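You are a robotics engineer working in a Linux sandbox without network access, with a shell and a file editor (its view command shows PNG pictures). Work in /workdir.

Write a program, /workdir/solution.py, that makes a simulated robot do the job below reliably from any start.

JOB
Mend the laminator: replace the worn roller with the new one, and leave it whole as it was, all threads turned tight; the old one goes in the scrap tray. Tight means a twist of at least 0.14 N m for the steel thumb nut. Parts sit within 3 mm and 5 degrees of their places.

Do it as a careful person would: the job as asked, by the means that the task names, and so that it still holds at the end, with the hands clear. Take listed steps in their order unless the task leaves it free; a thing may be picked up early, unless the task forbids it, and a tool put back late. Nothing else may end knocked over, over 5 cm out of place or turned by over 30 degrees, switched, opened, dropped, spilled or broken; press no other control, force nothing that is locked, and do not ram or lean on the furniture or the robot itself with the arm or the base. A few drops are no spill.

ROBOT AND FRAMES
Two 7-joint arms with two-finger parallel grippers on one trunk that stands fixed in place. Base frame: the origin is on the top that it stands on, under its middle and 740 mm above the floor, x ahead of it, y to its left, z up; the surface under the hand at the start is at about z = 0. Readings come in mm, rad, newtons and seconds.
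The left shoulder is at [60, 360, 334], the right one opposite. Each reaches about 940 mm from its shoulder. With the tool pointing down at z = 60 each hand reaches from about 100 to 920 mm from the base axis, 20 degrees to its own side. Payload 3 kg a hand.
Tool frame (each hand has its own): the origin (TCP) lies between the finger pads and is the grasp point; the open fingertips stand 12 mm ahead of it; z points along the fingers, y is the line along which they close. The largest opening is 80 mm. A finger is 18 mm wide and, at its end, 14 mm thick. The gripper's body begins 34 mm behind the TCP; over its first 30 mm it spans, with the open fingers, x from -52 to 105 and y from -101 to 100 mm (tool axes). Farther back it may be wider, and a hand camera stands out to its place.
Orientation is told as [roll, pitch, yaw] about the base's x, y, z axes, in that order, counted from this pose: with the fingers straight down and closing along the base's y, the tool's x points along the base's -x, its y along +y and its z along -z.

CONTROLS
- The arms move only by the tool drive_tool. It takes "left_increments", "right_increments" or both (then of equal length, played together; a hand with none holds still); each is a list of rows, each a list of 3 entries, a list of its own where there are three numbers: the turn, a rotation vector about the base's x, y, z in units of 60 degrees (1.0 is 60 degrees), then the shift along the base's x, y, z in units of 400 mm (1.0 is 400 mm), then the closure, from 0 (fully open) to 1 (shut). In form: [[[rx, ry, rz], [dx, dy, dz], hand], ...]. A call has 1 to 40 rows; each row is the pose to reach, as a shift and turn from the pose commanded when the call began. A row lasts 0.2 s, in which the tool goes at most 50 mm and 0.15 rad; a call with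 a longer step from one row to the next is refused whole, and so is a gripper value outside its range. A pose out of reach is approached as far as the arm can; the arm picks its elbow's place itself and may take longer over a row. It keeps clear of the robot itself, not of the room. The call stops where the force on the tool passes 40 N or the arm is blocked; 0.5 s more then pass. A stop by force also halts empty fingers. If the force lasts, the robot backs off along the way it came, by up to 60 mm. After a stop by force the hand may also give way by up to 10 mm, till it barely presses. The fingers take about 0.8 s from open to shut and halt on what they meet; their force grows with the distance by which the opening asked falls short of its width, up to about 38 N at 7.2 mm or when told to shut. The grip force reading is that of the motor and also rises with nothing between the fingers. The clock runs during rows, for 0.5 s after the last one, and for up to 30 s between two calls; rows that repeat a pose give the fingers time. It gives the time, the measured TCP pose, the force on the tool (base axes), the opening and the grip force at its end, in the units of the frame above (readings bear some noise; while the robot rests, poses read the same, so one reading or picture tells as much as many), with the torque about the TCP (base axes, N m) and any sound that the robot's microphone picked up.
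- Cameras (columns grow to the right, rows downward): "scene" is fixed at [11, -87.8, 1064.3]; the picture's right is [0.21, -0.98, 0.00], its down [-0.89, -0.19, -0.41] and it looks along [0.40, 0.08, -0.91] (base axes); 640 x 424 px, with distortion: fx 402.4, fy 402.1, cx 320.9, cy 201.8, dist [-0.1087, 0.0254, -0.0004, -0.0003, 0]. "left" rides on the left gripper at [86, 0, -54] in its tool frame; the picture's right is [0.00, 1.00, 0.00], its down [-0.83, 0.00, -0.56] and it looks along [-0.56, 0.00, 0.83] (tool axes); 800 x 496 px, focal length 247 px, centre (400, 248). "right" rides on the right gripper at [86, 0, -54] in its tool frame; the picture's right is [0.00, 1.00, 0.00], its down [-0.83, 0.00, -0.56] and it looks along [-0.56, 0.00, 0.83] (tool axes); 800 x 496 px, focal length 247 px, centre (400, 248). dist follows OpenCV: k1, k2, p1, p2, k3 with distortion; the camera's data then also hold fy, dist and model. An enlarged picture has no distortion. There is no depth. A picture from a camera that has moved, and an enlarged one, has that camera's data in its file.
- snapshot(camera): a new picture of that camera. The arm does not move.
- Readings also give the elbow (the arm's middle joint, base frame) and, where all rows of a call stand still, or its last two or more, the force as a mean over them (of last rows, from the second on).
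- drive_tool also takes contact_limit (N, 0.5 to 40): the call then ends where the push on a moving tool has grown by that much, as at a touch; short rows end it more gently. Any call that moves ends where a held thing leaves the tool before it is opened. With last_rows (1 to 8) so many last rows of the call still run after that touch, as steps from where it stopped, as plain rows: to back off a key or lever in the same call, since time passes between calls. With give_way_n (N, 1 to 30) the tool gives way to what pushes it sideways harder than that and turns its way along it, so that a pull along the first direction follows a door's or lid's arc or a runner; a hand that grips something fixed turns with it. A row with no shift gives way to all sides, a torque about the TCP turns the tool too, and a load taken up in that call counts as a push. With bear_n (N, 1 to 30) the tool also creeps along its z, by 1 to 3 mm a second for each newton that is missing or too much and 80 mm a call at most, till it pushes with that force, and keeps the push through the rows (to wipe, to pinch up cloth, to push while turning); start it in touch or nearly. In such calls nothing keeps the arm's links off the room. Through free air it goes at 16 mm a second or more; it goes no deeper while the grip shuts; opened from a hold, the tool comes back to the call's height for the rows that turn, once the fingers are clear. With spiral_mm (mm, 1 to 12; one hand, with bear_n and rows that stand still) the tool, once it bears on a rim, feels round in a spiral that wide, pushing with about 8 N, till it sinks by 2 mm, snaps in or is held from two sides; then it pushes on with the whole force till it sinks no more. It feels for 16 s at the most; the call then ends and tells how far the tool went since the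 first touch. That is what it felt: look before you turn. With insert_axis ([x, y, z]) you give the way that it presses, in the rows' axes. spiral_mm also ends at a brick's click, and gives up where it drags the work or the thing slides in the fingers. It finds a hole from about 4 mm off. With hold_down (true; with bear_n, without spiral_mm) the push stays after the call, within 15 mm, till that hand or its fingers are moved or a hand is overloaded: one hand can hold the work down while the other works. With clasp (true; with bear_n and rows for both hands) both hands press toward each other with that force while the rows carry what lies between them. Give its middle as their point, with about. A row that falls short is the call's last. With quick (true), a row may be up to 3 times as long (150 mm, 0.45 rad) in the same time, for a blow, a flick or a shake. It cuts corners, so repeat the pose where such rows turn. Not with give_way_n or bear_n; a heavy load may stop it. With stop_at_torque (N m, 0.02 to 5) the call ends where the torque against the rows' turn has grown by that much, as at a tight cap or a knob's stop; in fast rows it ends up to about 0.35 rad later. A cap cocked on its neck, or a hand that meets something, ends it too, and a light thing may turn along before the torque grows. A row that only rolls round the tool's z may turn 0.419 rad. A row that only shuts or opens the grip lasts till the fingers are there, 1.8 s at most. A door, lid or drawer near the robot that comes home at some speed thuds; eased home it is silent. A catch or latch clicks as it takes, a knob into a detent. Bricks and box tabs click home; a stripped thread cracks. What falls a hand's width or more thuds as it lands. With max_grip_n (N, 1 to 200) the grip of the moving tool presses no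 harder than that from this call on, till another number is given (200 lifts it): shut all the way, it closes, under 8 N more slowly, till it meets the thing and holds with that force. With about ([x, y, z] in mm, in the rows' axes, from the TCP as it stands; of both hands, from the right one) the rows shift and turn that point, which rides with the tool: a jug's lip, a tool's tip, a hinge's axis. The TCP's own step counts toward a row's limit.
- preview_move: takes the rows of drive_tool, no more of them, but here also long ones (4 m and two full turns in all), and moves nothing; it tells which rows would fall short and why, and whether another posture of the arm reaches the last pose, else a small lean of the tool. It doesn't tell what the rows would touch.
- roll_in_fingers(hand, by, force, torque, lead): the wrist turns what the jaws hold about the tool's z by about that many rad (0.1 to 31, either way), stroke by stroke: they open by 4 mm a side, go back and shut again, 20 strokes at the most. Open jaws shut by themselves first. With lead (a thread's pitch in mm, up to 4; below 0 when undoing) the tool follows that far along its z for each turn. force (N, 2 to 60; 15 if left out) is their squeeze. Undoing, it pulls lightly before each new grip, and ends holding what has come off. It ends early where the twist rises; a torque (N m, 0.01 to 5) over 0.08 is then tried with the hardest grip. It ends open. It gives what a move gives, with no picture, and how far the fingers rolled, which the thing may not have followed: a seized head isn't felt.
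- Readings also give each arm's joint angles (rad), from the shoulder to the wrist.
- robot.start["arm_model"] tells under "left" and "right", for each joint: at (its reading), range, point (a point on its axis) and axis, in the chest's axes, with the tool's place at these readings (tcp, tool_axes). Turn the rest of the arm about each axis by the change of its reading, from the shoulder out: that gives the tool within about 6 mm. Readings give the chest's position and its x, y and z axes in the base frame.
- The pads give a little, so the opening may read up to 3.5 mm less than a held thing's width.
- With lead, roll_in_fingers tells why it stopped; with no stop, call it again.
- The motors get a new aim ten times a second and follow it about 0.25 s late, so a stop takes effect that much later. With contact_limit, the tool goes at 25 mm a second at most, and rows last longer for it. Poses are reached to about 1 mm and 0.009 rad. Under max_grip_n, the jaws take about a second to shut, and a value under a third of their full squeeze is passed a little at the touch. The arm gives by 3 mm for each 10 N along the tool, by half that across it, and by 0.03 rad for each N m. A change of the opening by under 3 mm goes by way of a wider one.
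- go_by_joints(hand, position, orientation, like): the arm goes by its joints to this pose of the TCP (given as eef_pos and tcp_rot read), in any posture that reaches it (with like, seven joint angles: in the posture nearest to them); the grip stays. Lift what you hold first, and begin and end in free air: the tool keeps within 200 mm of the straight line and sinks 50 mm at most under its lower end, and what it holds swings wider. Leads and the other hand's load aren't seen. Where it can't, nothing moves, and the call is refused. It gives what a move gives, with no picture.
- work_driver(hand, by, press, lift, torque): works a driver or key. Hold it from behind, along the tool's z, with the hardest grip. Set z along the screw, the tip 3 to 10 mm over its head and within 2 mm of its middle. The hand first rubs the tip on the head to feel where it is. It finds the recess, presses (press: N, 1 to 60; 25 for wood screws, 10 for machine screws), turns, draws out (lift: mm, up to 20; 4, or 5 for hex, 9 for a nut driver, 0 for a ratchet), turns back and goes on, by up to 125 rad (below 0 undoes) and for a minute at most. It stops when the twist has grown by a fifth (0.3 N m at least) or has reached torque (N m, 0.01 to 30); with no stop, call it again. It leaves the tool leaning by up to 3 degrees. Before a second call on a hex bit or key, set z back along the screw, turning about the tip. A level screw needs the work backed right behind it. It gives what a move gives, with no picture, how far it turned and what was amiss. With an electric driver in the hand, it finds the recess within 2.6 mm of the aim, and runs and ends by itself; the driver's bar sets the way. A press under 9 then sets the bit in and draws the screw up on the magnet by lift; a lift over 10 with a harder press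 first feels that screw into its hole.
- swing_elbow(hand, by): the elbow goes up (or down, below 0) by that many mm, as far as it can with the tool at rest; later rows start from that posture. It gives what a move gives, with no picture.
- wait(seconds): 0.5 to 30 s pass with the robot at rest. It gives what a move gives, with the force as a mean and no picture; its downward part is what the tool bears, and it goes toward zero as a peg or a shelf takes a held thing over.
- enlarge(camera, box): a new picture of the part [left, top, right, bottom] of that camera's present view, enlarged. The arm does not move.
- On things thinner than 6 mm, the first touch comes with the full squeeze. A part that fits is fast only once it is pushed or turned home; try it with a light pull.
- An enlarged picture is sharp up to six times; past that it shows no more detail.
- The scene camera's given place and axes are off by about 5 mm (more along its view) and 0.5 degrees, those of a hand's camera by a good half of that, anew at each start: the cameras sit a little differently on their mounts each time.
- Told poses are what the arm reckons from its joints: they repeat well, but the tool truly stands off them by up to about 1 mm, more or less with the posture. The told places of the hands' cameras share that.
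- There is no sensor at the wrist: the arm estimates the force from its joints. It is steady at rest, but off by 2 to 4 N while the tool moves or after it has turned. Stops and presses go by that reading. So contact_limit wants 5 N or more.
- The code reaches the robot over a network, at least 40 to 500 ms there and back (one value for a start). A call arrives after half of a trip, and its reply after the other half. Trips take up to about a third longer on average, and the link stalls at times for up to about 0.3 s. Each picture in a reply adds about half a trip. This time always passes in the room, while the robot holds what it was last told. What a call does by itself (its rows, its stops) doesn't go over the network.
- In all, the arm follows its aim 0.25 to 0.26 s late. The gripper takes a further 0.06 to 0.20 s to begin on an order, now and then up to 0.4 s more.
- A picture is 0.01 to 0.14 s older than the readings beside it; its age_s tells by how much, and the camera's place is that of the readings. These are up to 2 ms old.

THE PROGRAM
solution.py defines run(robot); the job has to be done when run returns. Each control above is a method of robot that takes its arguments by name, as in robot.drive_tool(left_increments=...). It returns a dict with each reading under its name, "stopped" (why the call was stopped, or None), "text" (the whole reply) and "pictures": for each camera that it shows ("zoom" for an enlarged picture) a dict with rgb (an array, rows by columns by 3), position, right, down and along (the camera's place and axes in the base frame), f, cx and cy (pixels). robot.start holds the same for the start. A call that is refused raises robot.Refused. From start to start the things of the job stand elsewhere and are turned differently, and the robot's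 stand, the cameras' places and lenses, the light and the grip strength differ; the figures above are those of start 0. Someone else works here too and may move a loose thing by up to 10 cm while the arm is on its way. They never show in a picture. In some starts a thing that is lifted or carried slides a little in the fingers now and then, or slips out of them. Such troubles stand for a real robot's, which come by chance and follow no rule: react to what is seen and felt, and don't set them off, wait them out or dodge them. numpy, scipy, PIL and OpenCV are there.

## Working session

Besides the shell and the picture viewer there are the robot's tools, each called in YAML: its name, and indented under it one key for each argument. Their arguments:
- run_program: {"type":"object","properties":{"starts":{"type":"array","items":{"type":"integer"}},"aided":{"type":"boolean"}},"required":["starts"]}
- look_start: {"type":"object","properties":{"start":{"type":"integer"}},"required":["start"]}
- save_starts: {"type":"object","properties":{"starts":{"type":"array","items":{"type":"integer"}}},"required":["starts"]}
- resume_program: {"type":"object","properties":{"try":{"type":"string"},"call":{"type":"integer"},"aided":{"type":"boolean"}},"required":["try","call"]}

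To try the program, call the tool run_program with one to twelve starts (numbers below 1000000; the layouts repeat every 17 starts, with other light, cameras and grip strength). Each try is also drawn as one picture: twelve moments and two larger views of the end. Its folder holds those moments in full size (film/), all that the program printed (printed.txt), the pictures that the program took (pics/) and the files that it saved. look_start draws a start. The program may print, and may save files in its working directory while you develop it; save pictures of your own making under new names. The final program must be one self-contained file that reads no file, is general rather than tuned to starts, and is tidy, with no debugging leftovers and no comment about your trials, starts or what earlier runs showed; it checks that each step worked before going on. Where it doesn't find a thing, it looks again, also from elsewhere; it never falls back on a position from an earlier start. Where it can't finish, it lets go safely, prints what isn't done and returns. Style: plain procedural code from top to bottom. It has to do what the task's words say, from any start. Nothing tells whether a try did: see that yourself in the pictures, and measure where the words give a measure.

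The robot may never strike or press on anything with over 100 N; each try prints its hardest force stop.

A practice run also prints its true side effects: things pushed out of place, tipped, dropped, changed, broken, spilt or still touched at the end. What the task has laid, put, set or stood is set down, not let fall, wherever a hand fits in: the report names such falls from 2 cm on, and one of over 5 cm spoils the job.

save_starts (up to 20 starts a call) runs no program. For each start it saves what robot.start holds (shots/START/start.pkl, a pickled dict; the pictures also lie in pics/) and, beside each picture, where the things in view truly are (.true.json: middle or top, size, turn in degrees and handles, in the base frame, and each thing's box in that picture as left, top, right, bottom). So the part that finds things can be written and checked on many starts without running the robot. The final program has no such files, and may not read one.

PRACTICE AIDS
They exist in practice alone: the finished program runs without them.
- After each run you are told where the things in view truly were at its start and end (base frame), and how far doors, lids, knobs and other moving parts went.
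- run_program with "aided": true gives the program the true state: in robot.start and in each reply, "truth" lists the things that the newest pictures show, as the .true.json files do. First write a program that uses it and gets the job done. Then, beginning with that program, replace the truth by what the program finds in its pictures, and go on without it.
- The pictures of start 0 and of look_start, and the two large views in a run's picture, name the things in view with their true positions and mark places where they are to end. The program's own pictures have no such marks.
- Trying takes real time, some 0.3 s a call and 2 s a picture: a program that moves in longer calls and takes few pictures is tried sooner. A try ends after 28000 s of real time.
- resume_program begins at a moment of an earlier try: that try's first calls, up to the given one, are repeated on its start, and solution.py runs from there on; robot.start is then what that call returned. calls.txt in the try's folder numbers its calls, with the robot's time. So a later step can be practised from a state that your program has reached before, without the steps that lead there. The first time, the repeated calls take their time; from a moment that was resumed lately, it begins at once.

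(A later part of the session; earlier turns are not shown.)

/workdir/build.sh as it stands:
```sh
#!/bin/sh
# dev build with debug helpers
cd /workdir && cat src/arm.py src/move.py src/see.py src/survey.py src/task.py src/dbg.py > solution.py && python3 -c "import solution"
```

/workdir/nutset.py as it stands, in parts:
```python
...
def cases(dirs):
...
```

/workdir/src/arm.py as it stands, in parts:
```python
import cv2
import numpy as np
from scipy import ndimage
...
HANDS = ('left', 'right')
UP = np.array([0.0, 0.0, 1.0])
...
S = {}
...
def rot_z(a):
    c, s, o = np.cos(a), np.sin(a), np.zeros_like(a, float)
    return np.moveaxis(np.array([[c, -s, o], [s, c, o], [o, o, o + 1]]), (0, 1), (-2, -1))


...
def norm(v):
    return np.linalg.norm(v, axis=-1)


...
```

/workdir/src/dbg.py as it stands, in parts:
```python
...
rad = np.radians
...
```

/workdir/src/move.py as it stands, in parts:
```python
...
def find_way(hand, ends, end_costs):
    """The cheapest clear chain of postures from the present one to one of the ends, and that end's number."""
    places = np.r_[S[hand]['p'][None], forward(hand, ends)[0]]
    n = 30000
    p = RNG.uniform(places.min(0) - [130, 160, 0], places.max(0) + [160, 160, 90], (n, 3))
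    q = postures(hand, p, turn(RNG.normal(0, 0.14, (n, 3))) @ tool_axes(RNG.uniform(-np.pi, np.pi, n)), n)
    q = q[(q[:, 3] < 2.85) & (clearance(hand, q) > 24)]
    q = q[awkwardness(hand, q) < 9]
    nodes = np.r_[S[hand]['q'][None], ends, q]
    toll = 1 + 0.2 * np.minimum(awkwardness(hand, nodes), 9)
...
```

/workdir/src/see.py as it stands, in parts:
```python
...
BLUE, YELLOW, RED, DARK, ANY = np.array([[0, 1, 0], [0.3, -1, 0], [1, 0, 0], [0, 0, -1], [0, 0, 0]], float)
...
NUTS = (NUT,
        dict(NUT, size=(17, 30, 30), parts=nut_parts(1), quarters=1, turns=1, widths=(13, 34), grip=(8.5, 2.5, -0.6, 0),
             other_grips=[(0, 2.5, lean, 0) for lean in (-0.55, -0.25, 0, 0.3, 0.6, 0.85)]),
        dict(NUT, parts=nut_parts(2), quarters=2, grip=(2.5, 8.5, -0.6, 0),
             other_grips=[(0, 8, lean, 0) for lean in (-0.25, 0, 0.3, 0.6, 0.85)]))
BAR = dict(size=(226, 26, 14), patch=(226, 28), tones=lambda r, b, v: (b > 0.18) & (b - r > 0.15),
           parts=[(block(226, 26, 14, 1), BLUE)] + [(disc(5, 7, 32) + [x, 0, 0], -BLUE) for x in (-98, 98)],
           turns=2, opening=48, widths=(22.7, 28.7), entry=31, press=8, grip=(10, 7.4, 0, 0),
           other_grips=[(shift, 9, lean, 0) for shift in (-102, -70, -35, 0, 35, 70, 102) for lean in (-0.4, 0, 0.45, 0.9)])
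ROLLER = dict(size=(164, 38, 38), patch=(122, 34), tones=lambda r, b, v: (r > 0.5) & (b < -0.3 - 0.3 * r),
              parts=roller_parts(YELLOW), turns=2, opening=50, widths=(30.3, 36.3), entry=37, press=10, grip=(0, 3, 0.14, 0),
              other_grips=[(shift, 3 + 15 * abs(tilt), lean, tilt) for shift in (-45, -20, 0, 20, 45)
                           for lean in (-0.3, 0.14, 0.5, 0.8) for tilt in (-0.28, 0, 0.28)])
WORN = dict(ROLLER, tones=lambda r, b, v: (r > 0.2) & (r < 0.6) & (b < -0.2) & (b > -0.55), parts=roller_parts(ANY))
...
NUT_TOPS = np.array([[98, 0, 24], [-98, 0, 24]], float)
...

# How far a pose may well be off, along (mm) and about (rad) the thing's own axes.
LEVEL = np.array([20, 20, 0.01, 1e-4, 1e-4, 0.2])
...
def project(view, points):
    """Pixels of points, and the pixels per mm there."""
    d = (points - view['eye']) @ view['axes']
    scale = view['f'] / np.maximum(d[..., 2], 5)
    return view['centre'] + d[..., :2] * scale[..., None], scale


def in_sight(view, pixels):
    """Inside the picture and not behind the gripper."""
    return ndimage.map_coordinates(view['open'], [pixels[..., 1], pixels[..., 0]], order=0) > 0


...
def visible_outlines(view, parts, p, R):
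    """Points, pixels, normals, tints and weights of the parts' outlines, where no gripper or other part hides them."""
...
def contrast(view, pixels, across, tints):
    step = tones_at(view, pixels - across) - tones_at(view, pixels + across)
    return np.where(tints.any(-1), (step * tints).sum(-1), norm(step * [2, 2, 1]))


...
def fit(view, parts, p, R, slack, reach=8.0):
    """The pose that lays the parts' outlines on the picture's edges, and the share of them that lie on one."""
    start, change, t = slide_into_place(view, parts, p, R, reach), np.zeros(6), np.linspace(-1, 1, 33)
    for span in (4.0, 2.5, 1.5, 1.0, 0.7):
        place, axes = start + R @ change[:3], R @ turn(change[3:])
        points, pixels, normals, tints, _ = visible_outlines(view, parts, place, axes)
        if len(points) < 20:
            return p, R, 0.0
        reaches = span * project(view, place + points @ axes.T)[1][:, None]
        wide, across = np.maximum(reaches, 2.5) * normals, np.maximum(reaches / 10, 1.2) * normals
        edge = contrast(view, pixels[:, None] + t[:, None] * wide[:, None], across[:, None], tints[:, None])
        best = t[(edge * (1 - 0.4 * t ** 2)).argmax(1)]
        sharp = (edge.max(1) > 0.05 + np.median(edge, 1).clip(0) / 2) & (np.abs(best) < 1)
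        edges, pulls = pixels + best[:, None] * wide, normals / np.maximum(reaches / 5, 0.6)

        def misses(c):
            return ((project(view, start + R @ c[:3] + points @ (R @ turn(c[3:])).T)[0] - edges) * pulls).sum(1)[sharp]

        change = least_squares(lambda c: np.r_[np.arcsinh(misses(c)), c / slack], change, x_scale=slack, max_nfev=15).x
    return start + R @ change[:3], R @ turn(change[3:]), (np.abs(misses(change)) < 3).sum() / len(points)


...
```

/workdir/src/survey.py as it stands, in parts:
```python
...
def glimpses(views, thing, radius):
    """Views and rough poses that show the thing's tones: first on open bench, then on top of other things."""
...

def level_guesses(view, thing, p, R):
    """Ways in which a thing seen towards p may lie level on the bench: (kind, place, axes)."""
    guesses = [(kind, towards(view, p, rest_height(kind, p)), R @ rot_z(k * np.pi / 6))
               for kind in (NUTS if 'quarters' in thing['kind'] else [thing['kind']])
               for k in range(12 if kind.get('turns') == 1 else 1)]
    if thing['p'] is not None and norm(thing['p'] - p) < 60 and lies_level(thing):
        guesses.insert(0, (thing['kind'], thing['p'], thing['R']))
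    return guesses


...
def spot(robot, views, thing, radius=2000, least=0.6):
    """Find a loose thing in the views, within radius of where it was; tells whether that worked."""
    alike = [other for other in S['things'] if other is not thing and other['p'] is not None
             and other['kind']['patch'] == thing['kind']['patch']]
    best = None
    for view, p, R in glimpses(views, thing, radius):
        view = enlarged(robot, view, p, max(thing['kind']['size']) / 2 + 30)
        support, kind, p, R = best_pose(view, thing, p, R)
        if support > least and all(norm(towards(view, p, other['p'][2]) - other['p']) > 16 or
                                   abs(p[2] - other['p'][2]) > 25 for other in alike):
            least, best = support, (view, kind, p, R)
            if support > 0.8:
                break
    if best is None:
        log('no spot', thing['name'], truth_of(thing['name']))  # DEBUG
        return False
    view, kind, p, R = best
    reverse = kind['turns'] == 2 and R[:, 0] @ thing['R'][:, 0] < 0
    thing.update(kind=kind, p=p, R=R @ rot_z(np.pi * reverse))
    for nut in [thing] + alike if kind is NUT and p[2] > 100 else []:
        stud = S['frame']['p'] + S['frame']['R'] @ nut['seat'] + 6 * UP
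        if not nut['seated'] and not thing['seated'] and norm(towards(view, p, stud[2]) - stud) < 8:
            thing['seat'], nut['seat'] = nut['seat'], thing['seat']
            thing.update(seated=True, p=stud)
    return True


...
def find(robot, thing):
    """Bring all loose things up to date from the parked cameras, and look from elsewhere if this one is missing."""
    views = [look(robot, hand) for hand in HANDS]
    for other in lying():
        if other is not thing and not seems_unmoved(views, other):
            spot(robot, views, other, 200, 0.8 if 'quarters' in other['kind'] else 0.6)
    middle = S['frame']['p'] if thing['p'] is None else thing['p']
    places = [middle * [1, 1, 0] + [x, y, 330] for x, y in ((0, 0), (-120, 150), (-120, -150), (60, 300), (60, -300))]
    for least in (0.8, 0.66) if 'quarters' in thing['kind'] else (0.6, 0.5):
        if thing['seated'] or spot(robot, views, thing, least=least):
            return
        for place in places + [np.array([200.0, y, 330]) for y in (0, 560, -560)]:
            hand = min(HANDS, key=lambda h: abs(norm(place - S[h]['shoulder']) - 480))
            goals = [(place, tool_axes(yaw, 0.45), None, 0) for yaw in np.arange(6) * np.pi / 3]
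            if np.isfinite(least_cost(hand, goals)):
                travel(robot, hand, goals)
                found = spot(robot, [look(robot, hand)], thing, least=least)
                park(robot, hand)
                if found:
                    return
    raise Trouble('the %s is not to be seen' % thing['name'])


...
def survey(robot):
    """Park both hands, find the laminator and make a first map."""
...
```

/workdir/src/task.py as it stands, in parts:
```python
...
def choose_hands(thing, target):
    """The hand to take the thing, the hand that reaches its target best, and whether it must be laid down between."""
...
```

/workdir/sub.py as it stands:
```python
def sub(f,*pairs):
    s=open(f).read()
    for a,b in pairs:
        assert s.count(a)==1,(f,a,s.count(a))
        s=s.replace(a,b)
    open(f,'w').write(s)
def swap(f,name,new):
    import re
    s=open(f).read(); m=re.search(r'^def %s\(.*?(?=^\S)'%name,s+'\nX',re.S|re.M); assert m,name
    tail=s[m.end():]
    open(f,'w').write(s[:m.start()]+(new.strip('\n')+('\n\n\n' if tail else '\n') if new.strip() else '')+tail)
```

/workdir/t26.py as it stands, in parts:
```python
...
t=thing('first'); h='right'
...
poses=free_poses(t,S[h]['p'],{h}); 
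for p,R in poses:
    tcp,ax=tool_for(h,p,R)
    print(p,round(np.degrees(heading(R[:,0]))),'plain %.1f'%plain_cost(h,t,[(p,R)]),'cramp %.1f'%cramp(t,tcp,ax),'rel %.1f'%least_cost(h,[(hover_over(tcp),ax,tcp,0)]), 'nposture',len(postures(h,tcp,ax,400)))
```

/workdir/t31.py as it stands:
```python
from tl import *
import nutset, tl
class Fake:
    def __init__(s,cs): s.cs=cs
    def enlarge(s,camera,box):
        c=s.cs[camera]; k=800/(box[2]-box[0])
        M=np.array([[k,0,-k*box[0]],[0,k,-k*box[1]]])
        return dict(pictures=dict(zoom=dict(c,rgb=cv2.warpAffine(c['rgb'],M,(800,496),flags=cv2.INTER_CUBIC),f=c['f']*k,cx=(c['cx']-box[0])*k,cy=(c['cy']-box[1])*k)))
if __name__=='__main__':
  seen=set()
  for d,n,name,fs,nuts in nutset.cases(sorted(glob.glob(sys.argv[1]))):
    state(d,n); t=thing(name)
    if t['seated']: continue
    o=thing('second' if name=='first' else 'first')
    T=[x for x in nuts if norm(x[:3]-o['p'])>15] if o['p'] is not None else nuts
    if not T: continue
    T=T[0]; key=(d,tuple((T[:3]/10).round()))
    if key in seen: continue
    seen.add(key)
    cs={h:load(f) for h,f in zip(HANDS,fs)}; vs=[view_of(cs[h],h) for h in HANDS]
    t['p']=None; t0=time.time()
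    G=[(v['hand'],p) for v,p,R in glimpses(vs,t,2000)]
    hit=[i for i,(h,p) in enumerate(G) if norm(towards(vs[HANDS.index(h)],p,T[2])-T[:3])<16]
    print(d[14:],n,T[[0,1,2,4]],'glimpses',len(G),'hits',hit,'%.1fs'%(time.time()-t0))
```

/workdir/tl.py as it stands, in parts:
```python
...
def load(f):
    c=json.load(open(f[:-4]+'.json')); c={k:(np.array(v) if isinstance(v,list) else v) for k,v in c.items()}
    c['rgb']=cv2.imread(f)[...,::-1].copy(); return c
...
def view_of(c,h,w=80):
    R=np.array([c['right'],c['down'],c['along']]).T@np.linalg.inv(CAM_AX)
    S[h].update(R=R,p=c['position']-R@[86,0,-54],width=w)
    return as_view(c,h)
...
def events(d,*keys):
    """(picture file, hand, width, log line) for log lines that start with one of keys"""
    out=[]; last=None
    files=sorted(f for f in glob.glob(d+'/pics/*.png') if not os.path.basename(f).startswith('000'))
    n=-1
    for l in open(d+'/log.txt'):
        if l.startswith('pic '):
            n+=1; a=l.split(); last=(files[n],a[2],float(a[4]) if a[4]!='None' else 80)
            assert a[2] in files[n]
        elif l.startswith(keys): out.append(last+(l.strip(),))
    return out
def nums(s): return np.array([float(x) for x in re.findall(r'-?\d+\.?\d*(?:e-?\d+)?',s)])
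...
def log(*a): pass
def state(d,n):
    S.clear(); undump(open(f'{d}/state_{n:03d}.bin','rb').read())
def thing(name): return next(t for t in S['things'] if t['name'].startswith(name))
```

```bash
cd /workdir && python3 - <<'E'
from sub import *
sub('src/survey.py',("    for view, p, R in glimpses(views, thing, radius):\n        view = enlarged","    for view, p, R in chain(hunches(views, thing), glimpses(views, thing, radius)):\n        view = enlarged"),
("def level_guesses(","""def hunches(views, thing):
    \"\"\"Views and places to look at first for a nut, which is easily missed: where it was, and a stud beside that.\"\"\"
    if 'quarters' in thing['kind'] and thing['p'] is not None:
        studs = [top - 2 * UP for top in S['frame']['p'] + NUT_TOPS @ S['frame']['R'].T if norm((top - thing['p'])[:2]) < 50]
        for p in studs + [thing['p']]:
            view = min(views, key=lambda v: norm(v['eye'] - p))
            if in_sight(view, project(view, p[None])[0])[0]:
                yield view, p, thing['R']


def level_guesses("""))
sub('src/arm.py',("import cv2\n","from itertools import chain\n\nimport cv2\n"))
s=open('src/move.py').read().replace('chain','path').replace('path of postures','chain of postures'); open('src/move.py','w').write(s)
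E
grep -n "path" src/move.py | head -20; ./build.sh; cat > t33.py <<'E'
from tl import *
import nutset
from t31 import Fake
exec(open('t31.py').read().split("if __name__")[0].split("import nutset, tl")[1])
for d,n,name,fs,nuts in nutset.cases(sorted(glob.glob('runs/027_start*'))):
    if (d[14:],n) not in {('0',166),('4',164),('6',120),('2',276),('3',111),('1',81),('1',189)}: continue
    state(d,n); S['blocked']=[]; t=thing(name); o=thing('second' if name=='first' else 'first')
    T=[x for x in nuts if norm(x[:3]-o['p'])>15][0]
    cs={h:load(f) for h,f in zip(HANDS,fs)}; vs=[view_of(cs[h],h) for h in HANDS]; t0=time.time(); was=t['p']
    print(d[14:],n,T[:5],was,spot(Fake(cs),vs,t,least=0.66),t['p'],t['kind']['quarters'],t['seated'],'%.1f'%(time.time()-t0))
    for h in HANDS: S[h]['mishaps']=0
    t0=time.time(); print('   ',choose_hands(t,'bench'),'%.1f'%(time.time()-t0))
E
python3 t33.py; sed -i 's/^for p,R in poses:/t0=time.time()\nfor p,R,c in poses:/; s/^    print(p,round/    if cramp(t,tcp,ax)<50 and plain_cost(h,t,[(p,R)])<20: print(p,round(c,1),round/' t26.py; echo "print(len(poses),time.time()-t0)" >> t26.py; python3 t26.py
```

```text
110:        path = [1 + total.argmin()]
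111:        while path[0]:
112:            path.insert(0, before[path[0]])
114:        for i, j in {(min(pair), max(pair)) for pair in zip(path, path[1:])} - tried:
119:            return list(nodes[path[1:]]), path[-1] - 1
123:def hops_along(hand, path):
124:    """Cut the path's needless corners, then divide it into short hops."""
126:    while path:
127:        k = next((k for k in range(len(path) - 1, 0, -1) if straight_is_clear(hand, hops[-1], path[k])), 0)
128:        n = 1 + int(np.abs((path[k] - hops[-1]) * JOINT_WEIGHT).max() / 0.55)
129:        hops.extend(np.linspace(hops[-1], path[k], n + 1)[1:])
130:        path = path[k + 1:]
138:        path, end = find_way(hand, ends, costs)
139:        hops, refusals = hops_along(hand, path), 0
156:        if path:
0 166 [449. 176.  15. -60.  90.] [449.37 176.81  15.  ] False [449.37 176.81  15.  ] 1 False 44.9
    ('left', 'left', True) 0.7
1 81 [319. 168. 124.   6.   0.] [318.3 167.5   8.5] True [318.74 168.28 122.5 ] 0 True 2.2
    ('right', 'right', False) 0.1
1 189 [319. -28. 124.  75.   0.] [318.1 -28.5   8.5] True [312.15 -81.55  59.77] 0 False 46.3
    ('left', 'left', np.True_) 0.0
2 276 [ 491. -349.   15.  -61.   90.] [ 491.84 -349.02   15.  ] True [ 153.39 -160.1    15.  ] 1 False 43.0
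    ('left', 'left', np.True_) 0.1
3 111 [393. 138.  15.   0.  90.] [392.77 137.87  15.  ] True [ 376.91 -440.55   15.  ] 1 False 44.4
    ('right', 'right', np.True_) 0.2
4 164 [410. 226.  15. -90.  90.] [410.   225.84  15.  ] True [  72.74 -112.39   10.15] 1 False 54.3
    ('left', 'left', np.True_) 0.1
6 120 [ 270. -138.   15.  -83.   90.] [ 261.8 -143.9    8.5] True [664.4  489.59 110.45] 2 False 48.5
    ('left', 'left', True) 0.3
[282.8  156.04  90.95] [[ 0.82  0.13 -0.56]
 [ 0.1  -0.99 -0.07]
 [-0.56  0.   -0.83]]
[336. 168.  15.] 0.0 30 plain 10.3 cramp 0.0 rel 9.7 nposture 25
[336. 168.  15.] 0.0 -150 plain 2.7 cramp 4.7 rel 1.5 nposture 161
[320. 240.  15.] 3.1 60 plain 7.2 cramp 5.9 rel inf nposture 0
[320. 240.  15.] 3.1 180 plain 3.3 cramp 9.8 rel inf nposture 57
[320. 240.  15.] 3.1 -150 plain 7.4 cramp 4.1 rel 1.9 nposture 224
[320. 240.  15.] 3.1 -90 plain 14.7 cramp 8.3 rel 1.9 nposture 107
[ 408. -504.   15.] 6.2 150 plain 1.2 cramp 0.0 rel inf nposture 0
[ 408. -504.   15.] 6.2 -90 plain 15.4 cramp 0.0 rel 0.8 nposture 54
[ 408. -504.   15.] 6.2 -30 plain 6.6 cramp 0.0 rel 0.5 nposture 52
[ 376. -568.   15.] 6.7 0 plain 2.3 cramp 0.0 rel 1.4 nposture 49
[ 376. -568.   15.] 6.7 30 plain 3.8 cramp 0.0 rel 6.0 nposture 51
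[ 376. -568.   15.] 6.7 90 plain 1.0 cramp 0.0 rel 2.1 nposture 184
[ 376. -568.   15.] 6.7 120 plain 0.7 cramp 0.0 rel 4.0 nposture 80
[ 376. -568.   15.] 6.7 150 plain 1.0 cramp 0.0 rel inf nposture 0
[ 376. -568.   15.] 6.7 180 plain 2.9 cramp 0.0 rel 4.0 nposture 106
[ 376. -568.   15.] 6.7 -150 plain 6.0 cramp 0.0 rel 3.4 nposture 151
[ 376. -568.   15.] 6.7 -120 plain 4.2 cramp 0.0 rel 1.8 nposture 60
[ 376. -568.   15.] 6.7 -90 plain 3.6 cramp 0.0 rel 1.0 nposture 50
[ 376. -568.   15.] 6.7 -60 plain 5.9 cramp 0.0 rel 0.8 nposture 50
[ 376. -568.   15.] 6.7 -30 plain 5.9 cramp 0.0 rel 0.6 nposture 50
[ 480. -504.   15.] 6.8 0 plain 6.6 cramp 7.9 rel inf nposture 47
94 0.4684584140777588
```

```bash
cd /workdir && cat > t34.py <<'E'
from tl import *
import collections
def measures(view,parts,p,R):
    points,pixels,normals,tints,_=visible_outlines(view,parts,p,R)
    if len(points)<20: return [0]*4
    t=np.linspace(-1,1,33); reaches=0.7*project(view,p+points@R.T)[1][:,None]
    wide,across=np.maximum(reaches,2.5)*normals,np.maximum(reaches/10,1.2)*normals
    edge=contrast(view,pixels[:,None]+t[:,None]*wide[:,None],across[:,None],tints[:,None])
    best=t[(edge*(1-0.4*t**2)).argmax(1)]
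    sharp=(edge.max(1)>0.05+np.median(edge,1).clip(0)/2)&(np.abs(best)<1)&(np.abs(best)*norm(wide)<3*np.maximum(reaches[:,0]/5,0.6))
    e=(pixels+best[:,None]*wide)[None]
    along=contrast(view,e,across[None,:,::-1]*[1,-1],0*tints[None])[0]; full=contrast(view,e,across[None],0*tints[None])[0]
    return [sharp.mean()]+[(sharp&(along<k*full)).mean() for k in (1.0,0.7,0.5)]
G=collections.defaultdict(list)
for d in sorted(glob.glob('runs/027_start*')):
    n=int([l for l in open(d+'/log.txt') if l.startswith('BRING')][0].split()[1]); state(d,n)
    files=sorted(f for f in glob.glob(d+'/pics/*.png') if not os.path.basename(f).startswith('000')); i=-1; w=80; T=[]
    for l in open(d+'/log.txt'):
        if l.startswith('pic '):
            i+=1; a=l.split(); h=a[-1] if a[2]=='zoom' else a[2]; zoom=a[2]=='zoom'
        if l.startswith('level') and h in HANDS and 'tray' not in l[:12]:
            a=nums(l.split('|T')[0].replace('None','0')); s,q,p,yaw=a[0],int(a[1]),a[2:5],a[5]
            if s<0.5: continue
            T=[nums(x) for x in l.split('|T')[1].split(';') if '[' in x]
            if not T: continue
            nut=' nut' in l[:20]; kind=NUTS[q] if nut else BAR if 'bar' in l[:10] else WORN if 'worn' in l[:12] else ROLLER
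            e=min(norm(t[:3]-p) for t in T)
            if 5<e<16: continue
            v=view_of(load(files[i]),h)
            p,R,s2=fit(v,kind['parts'],p,rot_z(rad(yaw)),LEVEL,2)
            G[('nut%d'%q if nut else l.split()[1],zoom,bool(e<=5))].append([s2]+measures(v,kind['parts'],p,R))
for k in sorted(G):
    v=np.array(G[k]); print(k,len(v),*[np.percentile(v[:,j],[0,10,50] if k[2] else [50,90,100]) for j in (0,2,3,4)])
E
python3 t34.py
```

```text
('bar', False, False) 3 [0.5 0.5 0.5] [0.49 0.49 0.49] [0.48 0.48 0.48] [0.47 0.47 0.47]
('bar', False, True) 15 [0.81 0.82 0.85] [0.81 0.82 0.85] [0.81 0.82 0.85] [0.81 0.82 0.85]
('bar', True, False) 8 [0.69 0.7  0.71] [0.67 0.69 0.69] [0.65 0.67 0.67] [0.63 0.65 0.65]
('bar', True, True) 16 [0.8  0.82 0.86] [0.8  0.82 0.86] [0.8  0.82 0.85] [0.8  0.82 0.84]
('new', False, True) 10 [0.94 0.94 0.95] [0.94 0.94 0.95] [0.93 0.94 0.95] [0.91 0.91 0.92]
('new', True, False) 1 [0.24 0.24 0.24] [0.21 0.21 0.21] [0.18 0.18 0.18] [0.16 0.16 0.16]
('new', True, True) 19 [0.83 0.89 0.94] [0.83 0.88 0.94] [0.83 0.87 0.94] [0.83 0.85 0.93]
('nut0', False, True) 1 [0.92 0.92 0.92] [0.92 0.92 0.92] [0.92 0.92 0.92] [0.89 0.89 0.89]
('nut0', True, False) 1 [0.52 0.52 0.52] [0.48 0.48 0.48] [0.48 0.48 0.48] [0.45 0.45 0.45]
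('nut0', True, True) 43 [0.91 0.93 0.97] [0.89 0.92 0.97] [0.86 0.9  0.95] [0.77 0.83 0.93]
('nut1', False, False) 14 [0.6  0.69 0.76] [0.52 0.62 0.62] [0.47 0.57 0.6 ] [0.41 0.52 0.57]
('nut1', True, False) 108 [0.64 0.75 0.82] [0.57 0.68 0.78] [0.51 0.65 0.75] [0.44 0.61 0.74]
('nut1', True, True) 11 [0.52 0.56 0.88] [0.47 0.48 0.88] [0.4  0.4  0.86] [0.3  0.31 0.8 ]
('nut2', False, True) 9 [0.92 0.93 0.94] [0.89 0.91 0.94] [0.86 0.87 0.91] [0.77 0.8  0.84]
('nut2', True, False) 1 [0.64 0.64 0.64] [0.59 0.59 0.59] [0.53 0.53 0.53] [0.41 0.41 0.41]
('nut2', True, True) 23 [0.74 0.85 0.97] [0.74 0.84 0.97] [0.73 0.8  0.93] [0.69 0.75 0.87]
('worn', False, True) 6 [0.86 0.86 0.89] [0.82 0.84 0.88] [0.8  0.81 0.86] [0.77 0.78 0.83]
('worn', True, False) 3 [0.66 0.71 0.72] [0.62 0.63 0.63] [0.51 0.56 0.57] [0.42 0.51 0.53]
('worn', True, True) 8 [0.79 0.83 0.86] [0.79 0.81 0.83] [0.79 0.8  0.81] [0.77 0.77 0.78]
```

```bash
cd /workdir && python3 - <<'E'
from sub import *
sub('src/see.py',("""        sharp = (edge.max(1) > 0.05 + np.median(edge, 1).clip(0) / 2) & (np.abs(best) < 1)
        edges, pulls = pixels + best[:, None] * wide, normals / np.maximum(reaches / 5, 0.6)
""","""        edges, pulls = pixels + best[:, None] * wide, normals / np.maximum(reaches / 5, 0.6)
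        crosswise, lengthwise = contrast(view, edges[None], np.array([across, across[:, ::-1] * [1, -1]]), ANY)
        sharp = (edge.max(1) > 0.05 + np.median(edge, 1).clip(0) / 2) & (np.abs(best) < 1) & (lengthwise < 0.8 * crosswise)
"""))
E
./build.sh; cat t22.py | head -30; timeout 250 python3 t34.py | cut -c1-50
```

```text
from tl import *
from multiprocessing import Pool
KEY={'new':'roller','worn':'worn','bar':'pressu','first':'steel','second':'steel','tray':'scrap'}
KIND={'new':ROLLER,'worn':WORN,'bar':BAR,'first':NUT,'second':NUT,'tray':TRAY}
def one(d):
    restore(d); out=[]
    for f,h,w,l in events(d,'in hand','seated?','at grip','spot','on stud'):
        ev=[k for k in ('in hand','seated?','at grip','spot','on stud') if l.startswith(k)][0]
        name='first' if ev=='on stud' else l[len(ev):].split()[0]; kind=KIND[name]
        if ev=='spot' and 'left' in h and 0: continue
        old=float(l.split('support ')[1].split()[0])
        c=load(f); w={'in hand':kind.get('width',0),'at grip':kind.get('opening',0),'on stud':48}.get(ev,80); v=view_of(c,h,w)
        T=[nums(x) for x in l.split('|T')[1].split(';') if x.strip().startswith(KEY[name])]
        if name=='tray': T=[t for t in T if t[2]>10]
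        if not T: continue
        est=nums(l.split('support ')[1].split('|T')[0])[1:4] if ev in('spot','at grip','in hand') else S[h]['p']
        t=min(T,key=lambda t:norm(t[:3]-est))
        if norm(t[:3]-est)>130 or t[4]>3: continue
        p=t[:3].copy(); R=rot_z(rad(t[3]))
        if project(v,p)[1]<0.9: continue
        if p[2]<30: p[2]=kind['size'][2]/2+(4 if t[2]>21 else 0)
        slack,reach={'in hand':(PLUMB,1) if kind is NUT else (LOOSE,6),'seated?':(PLUMB,1) if kind is NUT else (LOOSE,4),'on stud':(PLUMB,.5)}.get(ev,(LEVEL,6))
        t0=time.time(); q,Q,s=fit(v,kind['parts'],p,R,slack,reach)
        out.append((ev,'nut' if kind is NUT else name,old,s,*((q-p)@R),*np.degrees(turn_of(R.T@Q)),time.time()-t0,f))
    return out
if __name__=='__main__':
    rows=sum(Pool(6).map(one,sorted(glob.glob(sys.argv[1]))),[])
    pickle.dump(rows,open('/tmp/rows.pkl','wb'))
    for k in sorted({r[:2] for r in rows}):
        a=np.array([r[2:-1] for r in rows if r[:2]==k])
('bar', False, False) 3 [0.48 0.48 0.48] [0.49 0.4
('bar', False, True) 15 [0.81 0.82 0.85] [0.82 0.8
('bar', True, False) 8 [0.68 0.7  0.71] [0.69 0.71
('bar', True, True) 16 [0.8  0.82 0.85] [0.8  0.82
('new', False, True) 10 [0.93 0.93 0.95] [0.93 0.9
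('new', True, False) 1 [0.18 0.18 0.18] [0.19 0.19
('new', True, True) 19 [0.83 0.88 0.94] [0.84 0.88
('nut0', False, True) 1 [0.91 0.91 0.91] [0.92 0.9
('nut0', True, False) 1 [0.49 0.49 0.49] [0.49 0.4
('nut0', True, True) 43 [0.89 0.9  0.96] [0.88 0.9
('nut1', False, False) 14 [0.51 0.58 0.6 ] [0.53 0
('nut1', True, False) 108 [0.53 0.66 0.77] [0.56 0
('nut1', True, True) 11 [0.43 0.43 0.87] [0.47 0.4
('nut2', False, True) 9 [0.89 0.9  0.93] [0.9  0.9
('nut2', True, False) 1 [0.54 0.54 0.54] [0.59 0.5
('nut2', True, True) 23 [0.73 0.81 0.95] [0.74 0.8
('worn', False, True) 6 [0.8  0.81 0.87] [0.82 0.8
('worn', True, False) 3 [0.57 0.57 0.57] [0.61 0.6
('worn', True, True) 8 [0.79 0.81 0.83] [0.79 0.81
```

```bash
cd /workdir && python3 - <<'E'
from sub import *
sub('src/survey.py',("            if support > 0.8:\n                break","            if support > SURE:\n                break"),
("spot(robot, views, other, 200, 0.8 if 'quarters' in other['kind'] else 0.6)","spot(robot, views, other, 200, SURE)"),
("for least in (0.8, 0.66) if 'quarters' in thing['kind'] else (0.6, 0.5):","for least in (SURE if 'quarters' in thing['kind'] else 0.6, 0.55):"))
sub('src/see.py',("# How far a pose may well","# A pose's support is the share of its outlines that lie on edges in the picture; over SURE it is beyond doubt.\nSURE = 0.74\n\n# How far a pose may well"))
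E
./build.sh; echo "CHAOS['p'] = 0.7" >> solution.py
```

```text
(no output)
```

run_program:
  starts: [0,3,4,5,6,7,9,10,11,12,13,14]
  aided: true

```text
start 0: the program ran to its end; ended at 2030 s after 806 calls; force stops 0; side effects: none; picture: runs/028_start0/film.png
truly, at the start (base frame, mm): roller middle [291.0, -353.0, 19.0], turned -47.0 degrees; pressure bar middle [319.0, -80.0, 101.0], turned -90.0 degrees; steel thumb nut middle [319.0, 18.0, 117.0], turned -90.0 degrees; steel thumb nut middle [319.0, -178.0, 117.0], turned -90.0 degrees; worn roller middle [319.0, -80.0, 75.0], turned -90.0 degrees; scrap top [226.0, 176.0, 4.0], turned -113.0 degrees; leaflet middle [637.0, -111.0, 133.0], turned -98.0 degrees
truly, at the end (base frame, mm): roller middle [370.0, -410.0, 19.0], turned -47.0 degrees; pressure bar middle [319.0, -80.0, 101.0], turned -90.0 degrees; steel thumb nut middle [543.0, -7.0, 15.0], turned -27.0 degrees; steel thumb nut middle [319.0, -178.0, 117.0], turned -90.0 degrees; worn roller middle [319.0, -80.0, 75.0], turned -90.0 degrees; scrap top [226.0, 176.0, 4.0], turned -113.0 degrees
Trying again: CHAOS top first nut
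Trying again: the first nut is not where it was
Trying again: the first nut is not where it was
Trying again: the left arm found no clear way
Trying again: the left arm found no clear way
Trying again: the left arm found no clear way
Trying again: the left arm found no clear way
Trying again: the left arm found no clear way
Trying again: the left arm found no clear way
Stopped: the first nut could not be brought to the bench. Not done: first nut to the bench, second nut to the bench, bar to the bench, worn roller to the tray, new roller to the seat, bar to the seat, first nut to the seat, second nut to the seat, worn roller to the tray.

start 3: the program ran to its end; ended at 1047 s after 368 calls; force stops 0; side effects: none; picture: runs/028_start3/film.png
truly, at the start (base frame, mm): roller middle [305.0, -397.0, 19.0], turned 162.0 degrees; pressure bar middle [319.0, -130.0, 101.0], turned -90.0 degrees; steel thumb nut middle [319.0, -32.0, 117.0], turned -90.0 degrees; steel thumb nut middle [319.0, -228.0, 117.0], turned -90.0 degrees; worn roller middle [319.0, -130.0, 75.0], turned -90.0 degrees; scrap top [198.0, 149.0, 4.0], turned -56.0 degrees; leaflet middle [607.0, -126.0, 133.0], turned -108.0 degrees
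truly, at the end (base frame, mm): roller middle [479.0, -140.0, 19.0], turned -101.0 degrees; pressure bar middle [512.0, 320.0, 7.0], turned 180.0 degrees; steel thumb nut middle [418.0, 89.0, 9.0], turned -93.0 degrees; steel thumb nut middle [496.0, 191.0, 9.0], turned -16.0 degrees; worn roller middle [210.0, 134.0, 23.0], turned 124.0 degrees; scrap top [198.0, 149.0, 4.0], turned -56.0 degrees
Trying again: CHAOS over first nut
Trying again: CHAOS top worn roller
Trying again: the fingers did not get down round the new roller
Trying again: the fingers did not get down round the new roller
Trying again: the left arm found no clear way
Trying again: CHAOS over new roller
Trying again: the left arm found no clear way
Trying again: the left arm found no clear way
Trying again: the left arm found no clear way
Trying again: the left arm found no clear way
Trying again: the left arm found no clear way
Stopped: the new roller could not be brought to the seat. Not done: new roller to the seat, bar to the seat, first nut to the seat, second nut to the seat, worn roller to the tray.

start 4: the program ran to its end; ended at 988 s after 335 calls; force stops 0; side effects: none; picture: runs/028_start4/film.png
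truly, at the start (base frame, mm): roller middle [113.0, -184.0, 19.0], turned -59.0 degrees; pressure bar middle [269.0, -180.0, 101.0], turned -90.0 degrees; steel thumb nut middle [269.0, -82.0, 117.0], turned -90.0 degrees; steel thumb nut middle [269.0, -278.0, 117.0], turned -90.0 degrees; worn roller middle [269.0, -180.0, 75.0], turned -90.0 degrees; scrap top [159.0, 122.0, 4.0], turned -91.0 degrees; leaflet middle [479.0, -152.0, 133.0], turned -76.0 degrees
truly, at the end (base frame, mm): roller middle [269.0, -179.0, 75.0], turned -90.0 degrees; pressure bar middle [174.0, -167.0, 7.0], turned -83.0 degrees; steel thumb nut middle [390.0, 165.0, 9.0], turned 101.0 degrees; steel thumb nut middle [504.0, 224.0, 9.0], turned -45.0 degrees; worn roller middle [184.0, 117.0, 23.0], turned 89.0 degrees; scrap top [155.0, 119.0, 4.0], turned -89.0 degrees
Trying again: CHAOS over first nut
Trying again: CHAOS lift second nut
Trying again: the left arm found no clear way
While clearing the hands: the left arm found no clear way
Trying again: CHAOS top bar
Trying again: CHAOS over worn roller
Trying again: CHAOS top new roller
Trying again: the left arm found no clear way
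Trying again: the left arm found no clear way
Trying again: the left arm found no clear way
Trying again: the left arm found no clear way
Trying again: the left arm found no clear way
Trying again: the left arm found no clear way
Trying again: the left arm found no clear way
Trying again: the left arm found no clear way
Trying again: the left arm found no clear way
Stopped: the bar could not be brought to the seat. Not done: bar to the seat, first nut to the seat, second nut to the seat, worn roller to the tray.

start 5: the program ran to its end; ended at 1145 s after 461 calls; force stops 0; side effects: none; picture: runs/028_start5/film.png
truly, at the start (base frame, mm): roller middle [324.0, -496.0, 19.0], turned 79.0 degrees; pressure bar middle [319.0, -130.0, 101.0], turned -90.0 degrees; steel thumb nut middle [319.0, -32.0, 117.0], turned -90.0 degrees; steel thumb nut middle [319.0, -228.0, 117.0], turned -90.0 degrees; worn roller middle [319.0, -130.0, 75.0], turned -90.0 degrees; scrap top [228.0, 185.0, 4.0], turned -123.0 degrees; leaflet middle [557.0, -131.0, 133.0], turned -94.0 degrees
truly, at the end (base frame, mm): roller middle [319.0, -130.0, 75.0], turned -90.0 degrees; pressure bar middle [318.0, -129.0, 101.0], turned -90.0 degrees; steel thumb nut middle [319.0, -32.0, 117.0], turned -136.0 degrees; steel thumb nut middle [410.0, -235.0, 9.0], turned 40.0 degrees; worn roller middle [232.0, 171.0, 23.0], turned -121.0 degrees; scrap top [228.0, 185.0, 4.0], turned -123.0 degrees
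Trying again: CHAOS top second nut
Trying again: CHAOS over worn roller
Trying again: CHAOS top new roller
Trying again: the fingers did not get down round the bar
Trying again: CHAOS top bar
Trying again: CHAOS top first nut
Trying again: the left arm found no clear way
Trying again: the left arm found no clear way
Trying again: the left arm found no clear way
Trying again: the left arm found no clear way
Trying again: the left arm found no clear way
Trying again: the left arm found no clear way
Trying again: the left arm found no clear way
Trying again: the left arm found no clear way
Trying again: the left arm found no clear way
Stopped: the second nut could not be brought to the seat. Not done: second nut to the seat, worn roller to the tray.

start 6: the program ran to its end; ended at 1280 s after 494 calls; force stops 0; side effects: none; picture: runs/028_start6/film.png
truly, at the start (base frame, mm): roller middle [449.0, -271.0, 19.0], turned -38.0 degrees; pressure bar middle [319.0, 20.0, 101.0], turned -90.0 degrees; steel thumb nut middle [319.0, 118.0, 117.0], turned -90.0 degrees; steel thumb nut middle [319.0, -78.0, 117.0], turned -90.0 degrees; worn roller middle [319.0, 20.0, 75.0], turned -90.0 degrees; scrap top [314.0, 338.0, 4.0], turned -81.0 degrees; leaflet middle [583.0, 58.0, 133.0], turned -107.0 degrees
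truly, at the end (base frame, mm): roller middle [319.0, 21.0, 75.0], turned 90.0 degrees; pressure bar middle [247.0, -15.0, 7.0], turned -93.0 degrees; steel thumb nut middle [199.0, 167.0, 9.0], turned 177.0 degrees; steel thumb nut middle [566.0, -432.0, 9.0], turned 8.0 degrees; worn roller middle [313.0, 324.0, 23.0], turned -81.0 degrees; scrap top [314.0, 339.0, 4.0], turned -81.0 degrees
Trying again: CHAOS over first nut
Trying again: CHAOS top second nut
Trying again: CHAOS top bar
Trying again: CHAOS top worn roller
Trying again: CHAOS top new roller
Trying again: CHAOS over bar
Trying again: the fingers did not get down round the bar
Trying again: the left arm found no clear way
Trying again: the left arm found no clear way
Trying again: the left arm found no clear way
Trying again: the left arm found no clear way
Trying again: the left arm found no clear way
Trying again: the left arm found no clear way
Trying again: the left arm found no clear way
Stopped: the bar could not be brought to the seat. Not done: bar to the seat, first nut to the seat, second nut to the seat, worn roller to the tray.

start 7: the program ran to its end; ended at 4136 s after 1395 calls; force stops 0; side effects: none; picture: runs/028_start7/film.png
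truly, at the start (base frame, mm): roller middle [434.0, -286.0, 19.0], turned 51.0 degrees; pressure bar middle [319.0, -30.0, 101.0], turned -90.0 degrees; steel thumb nut middle [319.0, 68.0, 117.0], turned -90.0 degrees; steel thumb nut middle [319.0, -128.0, 117.0], turned -90.0 degrees; worn roller middle [319.0, -30.0, 75.0], turned -90.0 degrees; scrap top [261.0, 275.0, 4.0], turned -78.0 degrees; leaflet middle [526.0, 80.0, 133.0], turned -100.0 degrees
truly, at the end (base frame, mm): roller middle [434.0, -286.0, 19.0], turned 51.0 degrees; pressure bar middle [319.0, -30.0, 101.0], turned -90.0 degrees; steel thumb nut middle [432.0, 416.0, 9.0], turned 40.0 degrees; steel thumb nut middle [319.0, -98.0, 123.0], turned 28.0 degrees; worn roller middle [319.0, -30.0, 75.0], turned -90.0 degrees; scrap top [261.0, 275.0, 4.0], turned -78.0 degrees
Trying again: the right arm found no clear way
While clearing the hands: the right arm found no clear way
While clearing the hands: the right arm found no clear way
While clearing the hands: the right arm found no clear way
Trying again: CHAOS top second nut
Trying again: the left arm found no clear way
Trying again: the left arm found no clear way
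Trying again: the left arm found no clear way
Trying again: the fingers did not get down round the second nut
Trying again: the second nut is not where it was
Trying again: the left arm found no clear way
Trying again: the left arm found no clear way
Trying again: the left arm found no clear way
Stopped: the second nut could not be brought to the bench. Not done: second nut to the bench, bar to the bench, worn roller to the tray, new roller to the seat, bar to the seat, first nut to the seat, second nut to the seat, worn roller to the tray.

start 9: the program ran to its end; ended at 1411 s after 560 calls; force stops 0; side effects: none; picture: runs/028_start9/film.png
truly, at the start (base frame, mm): roller middle [228.0, -471.0, 19.0], turned 140.0 degrees; pressure bar middle [319.0, -230.0, 101.0], turned -90.0 degrees; steel thumb nut middle [319.0, -132.0, 117.0], turned -90.0 degrees; steel thumb nut middle [319.0, -328.0, 117.0], turned -90.0 degrees; worn roller middle [319.0, -230.0, 75.0], turned -90.0 degrees; scrap top [240.0, 42.0, 4.0], turned -79.0 degrees; leaflet middle [633.0, -337.0, 133.0], turned -91.0 degrees
truly, at the end (base frame, mm): roller middle [319.0, -230.0, 75.0], turned 90.0 degrees; pressure bar middle [319.0, -229.0, 101.0], turned -90.0 degrees; steel thumb nut middle [384.0, -159.0, 11.0], turned -82.0 degrees; steel thumb nut middle [418.0, 112.0, 9.0], turned -165.0 degrees; worn roller middle [242.0, 36.0, 23.0], turned -79.0 degrees; scrap top [241.0, 41.0, 4.0], turned -79.0 degrees
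Trying again: CHAOS top first nut
Trying again: CHAOS over second nut
Trying again: the fingers did not get down round the new roller
Trying again: the fingers did not get down round the new roller
Trying again: CHAOS lift new roller
Trying again: the fingers did not get down round the first nut
Trying again: the fingers did not get down round the first nut
Trying again: the fingers did not get down round the first nut
Trying again: the fingers did not get down round the first nut
Trying again: the fingers did not get down round the first nut
Trying again: the fingers did not get down round the first nut
Trying again: the fingers did not get down round the first nut
Trying again: the fingers did not get down round the first nut
Trying again: the fingers did not get down round the first nut
Stopped: the first nut could not be brought to the seat. Not done: first nut to the seat, second nut to the seat, worn roller to the tray.

start 10: the program ran to its end; ended at 824 s after 320 calls; force stops 0; side effects: none; picture: runs/028_start10/film.png
truly, at the start (base frame, mm): roller middle [295.0, -401.0, 19.0], turned -83.0 degrees; pressure bar middle [319.0, -130.0, 101.0], turned -90.0 degrees; steel thumb nut middle [319.0, -32.0, 117.0], turned -90.0 degrees; steel thumb nut middle [319.0, -228.0, 117.0], turned -90.0 degrees; worn roller middle [319.0, -130.0, 75.0], turned -90.0 degrees; scrap top [403.0, 151.0, 4.0], turned -90.0 degrees; leaflet middle [588.0, -259.0, 133.0], turned -78.0 degrees; scrap tray middle [403.0, 151.0, 18.0], turned -90.0 degrees
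truly, at the end (base frame, mm): roller middle [319.0, -130.0, 75.0], turned 90.0 degrees; pressure bar middle [319.0, -129.0, 101.0], turned -90.0 degrees; steel thumb nut middle [466.0, -49.0, 9.0], turned -141.0 degrees; steel thumb nut middle [184.0, -145.0, 9.0], turned -165.0 degrees; worn roller middle [406.0, 136.0, 23.0], turned -90.0 degrees; scrap top [403.0, 151.0, 4.0], turned -90.0 degrees
Trying again: CHAOS top first nut
Trying again: CHAOS top bar
Trying again: the left arm found no clear way
Trying again: the left arm found no clear way
Trying again: the left arm found no clear way
Trying again: the left arm found no clear way
Trying again: the left arm found no clear way
Trying again: the left arm found no clear way
Trying again: the left arm found no clear way
Trying again: the left arm found no clear way
Trying again: the left arm found no clear way
Stopped: the first nut could not be brought to the seat. Not done: first nut to the seat, second nut to the seat, worn roller to the tray.

start 11: the program ran to its end; ended at 1877 s after 675 calls; force stops 0; side effects: none; picture: runs/028_start11/film.png
truly, at the start (base frame, mm): roller middle [197.0, -73.0, 19.0], turned 106.0 degrees; pressure bar middle [319.0, -130.0, 101.0], turned -90.0 degrees; steel thumb nut middle [319.0, -32.0, 117.0], turned -90.0 degrees; steel thumb nut middle [319.0, -228.0, 117.0], turned -90.0 degrees; worn roller middle [319.0, -130.0, 75.0], turned -90.0 degrees; scrap top [250.0, 155.0, 4.0], turned -54.0 degrees; leaflet middle [620.0, -61.0, 133.0], turned -97.0 degrees; scrap tray middle [250.0, 155.0, 18.0], turned -54.0 degrees
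truly, at the end (base frame, mm): roller middle [319.0, -131.0, 75.0], turned 90.0 degrees; pressure bar middle [319.0, -129.0, 101.0], turned -90.0 degrees; steel thumb nut middle [319.0, -32.0, 117.0], turned -7.0 degrees; steel thumb nut middle [388.0, -239.0, 9.0], turned -114.0 degrees; worn roller middle [239.0, 165.0, 23.0], turned -54.0 degrees; scrap top [250.0, 156.0, 4.0], turned -54.0 degrees
Trying again: CHAOS lift first nut
Trying again: CHAOS lift worn roller
Trying again: CHAOS over new roller
Trying again: the new roller does not go into its seat
Trying again: CHAOS lift bar
Trying again: CHAOS top first nut
Trying again: CHAOS over second nut
Trying again: the fingers did not get down round the second nut
Trying again: the fingers did not get down round the second nut
Trying again: the fingers did not get down round the second nut
Trying again: the fingers did not get down round the second nut
Trying again: the fingers did not get down round the second nut
Trying again: the left arm found no clear way
Trying again: the left arm found no clear way
Trying again: the left arm found no clear way
Stopped: the second nut could not be brought to the seat. Not done: second nut to the seat, worn roller to the tray.

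start 12: the program ran to its end; ended at 1056 s after 411 calls; force stops 0; side effects: none; picture: runs/028_start12/film.png
truly, at the start (base frame, mm): roller middle [212.0, -525.0, 19.0], turned 18.0 degrees; pressure bar middle [319.0, -230.0, 101.0], turned -90.0 degrees; steel thumb nut middle [319.0, -132.0, 117.0], turned -90.0 degrees; steel thumb nut middle [319.0, -328.0, 117.0], turned -90.0 degrees; worn roller middle [319.0, -230.0, 75.0], turned -90.0 degrees; scrap top [213.0, -13.0, 4.0], turned -124.0 degrees; leaflet middle [602.0, -276.0, 133.0], turned -73.0 degrees
truly, at the end (base frame, mm): roller middle [319.0, -230.0, 75.0], turned -90.0 degrees; pressure bar middle [426.0, -223.0, 7.0], turned -83.0 degrees; steel thumb nut middle [400.0, -15.0, 9.0], turned -125.0 degrees; steel thumb nut middle [431.0, 117.0, 9.0], turned -108.0 degrees; worn roller middle [222.0, -1.0, 23.0], turned -124.0 degrees; scrap top [213.0, -13.0, 4.0], turned -124.0 degrees
Trying again: CHAOS lift first nut
Trying again: CHAOS over second nut
Trying again: CHAOS top bar
Trying again: CHAOS lift worn roller
Trying again: the right arm found no clear way
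While clearing the hands: CHAOS over new roller
Trying again: the left arm found no clear way
Trying again: the left arm found no clear way
Trying again: the left arm found no clear way
Trying again: the left arm found no clear way
Trying again: the left arm found no clear way
Trying again: the left arm found no clear way
Trying again: the left arm found no clear way
Trying again: the left arm found no clear way
Trying again: the left arm found no clear way
Stopped: the bar could not be brought to the seat. Not done: bar to the seat, first nut to the seat, second nut to the seat, worn roller to the tray.

start 13: the program ran to its end; ended at 1405 s after 434 calls; force stops 0; side effects: none; picture: runs/028_start13/film.png
truly, at the start (base frame, mm): roller middle [382.0, -363.0, 19.0], turned -20.0 degrees; pressure bar middle [319.0, -130.0, 101.0], turned -90.0 degrees; steel thumb nut middle [319.0, -32.0, 117.0], turned -90.0 degrees; steel thumb nut middle [319.0, -228.0, 117.0], turned -90.0 degrees; worn roller middle [319.0, -130.0, 75.0], turned -90.0 degrees; scrap top [219.0, 150.0, 4.0], turned -91.0 degrees; leaflet middle [537.0, -66.0, 133.0], turned -75.0 degrees
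truly, at the end (base frame, mm): roller middle [387.0, -52.0, 24.0], turned 95.0 degrees; pressure bar middle [578.0, 361.0, 7.0], turned -30.0 degrees; steel thumb nut middle [487.0, 280.0, 9.0], turned -136.0 degrees; steel thumb nut middle [183.0, -144.0, 9.0], turned -162.0 degrees; worn roller middle [220.0, 155.0, 23.0], turned -90.0 degrees; scrap top [219.0, 151.0, 4.0], turned -91.0 degrees
Trying again: the left hand fell short: stopped in row 2 (left hand): the force on the tool changed by as much as was asked; the commanded pose now lies on the row's line, as far along as the tool got
Trying again: the left hand fell short: stopped in row 2 (left hand): the force on the tool changed by as much as was asked; the commanded pose now lies on the row's line, as far along as the tool got
Trying again: CHAOS top bar
Trying again: the bar is not between the fingers
Trying again: the left arm found no clear way
While clearing the hands: the left arm found no clear way
While clearing the hands: the left arm found no clear way
Trying again: CHAOS top worn roller
Trying again: CHAOS over new roller
Trying again: the left arm found no clear way
Trying again: the left arm found no clear way
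Trying again: the left arm found no clear way
Trying again: the left arm found no clear way
Trying again: the left arm found no clear way
Trying again: the left arm found no clear way
Trying again: the left arm found no clear way
Trying again: the left arm found no clear way
Stopped: the new roller could not be brought to the seat. Not done: new roller to the seat, bar to the seat, first nut to the seat, second nut to the seat, worn roller to the tray.

start 14: the program ran to its end; ended at 687 s after 168 calls; force stops 0; side effects: none; picture: runs/028_start14/film.png
truly, at the start (base frame, mm): roller middle [298.0, -491.0, 19.0], turned 135.0 degrees; pressure bar middle [319.0, -130.0, 101.0], turned -90.0 degrees; steel thumb nut middle [319.0, -32.0, 117.0], turned -90.0 degrees; steel thumb nut middle [319.0, -228.0, 117.0], turned -90.0 degrees; worn roller middle [319.0, -130.0, 75.0], turned -90.0 degrees; scrap top [184.0, 143.0, 4.0], turned -105.0 degrees; leaflet middle [536.0, -130.0, 133.0], turned -75.0 degrees
truly, at the end (base frame, mm): roller middle [298.0, -491.0, 19.0], turned 135.0 degrees; pressure bar middle [319.0, -130.0, 101.0], turned -90.0 degrees; steel thumb nut middle [390.0, 198.0, 9.0], turned 94.0 degrees; steel thumb nut middle [128.0, -285.0, 9.0], turned 177.0 degrees; worn roller middle [319.0, -130.0, 75.0], turned -90.0 degrees; scrap top [184.0, 143.0, 4.0], turned -105.0 degrees
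Trying again: CHAOS over first nut
Trying again: CHAOS top second nut
Trying again: the left arm found no clear way
Trying again: the left arm found no clear way
Trying again: the left arm found no clear way
Trying again: the left arm found no clear way
Trying again: the left arm found no clear way
Trying again: the left arm found no clear way
Trying again: the left arm found no clear way
Trying again: the left arm found no clear way
Stopped: the second nut could not be brought to the bench. Not done: second nut to the bench, bar to the bench, worn roller to the tray, new roller to the seat, bar to the seat, first nut to the seat, second nut to the seat, worn roller to the tray.
```

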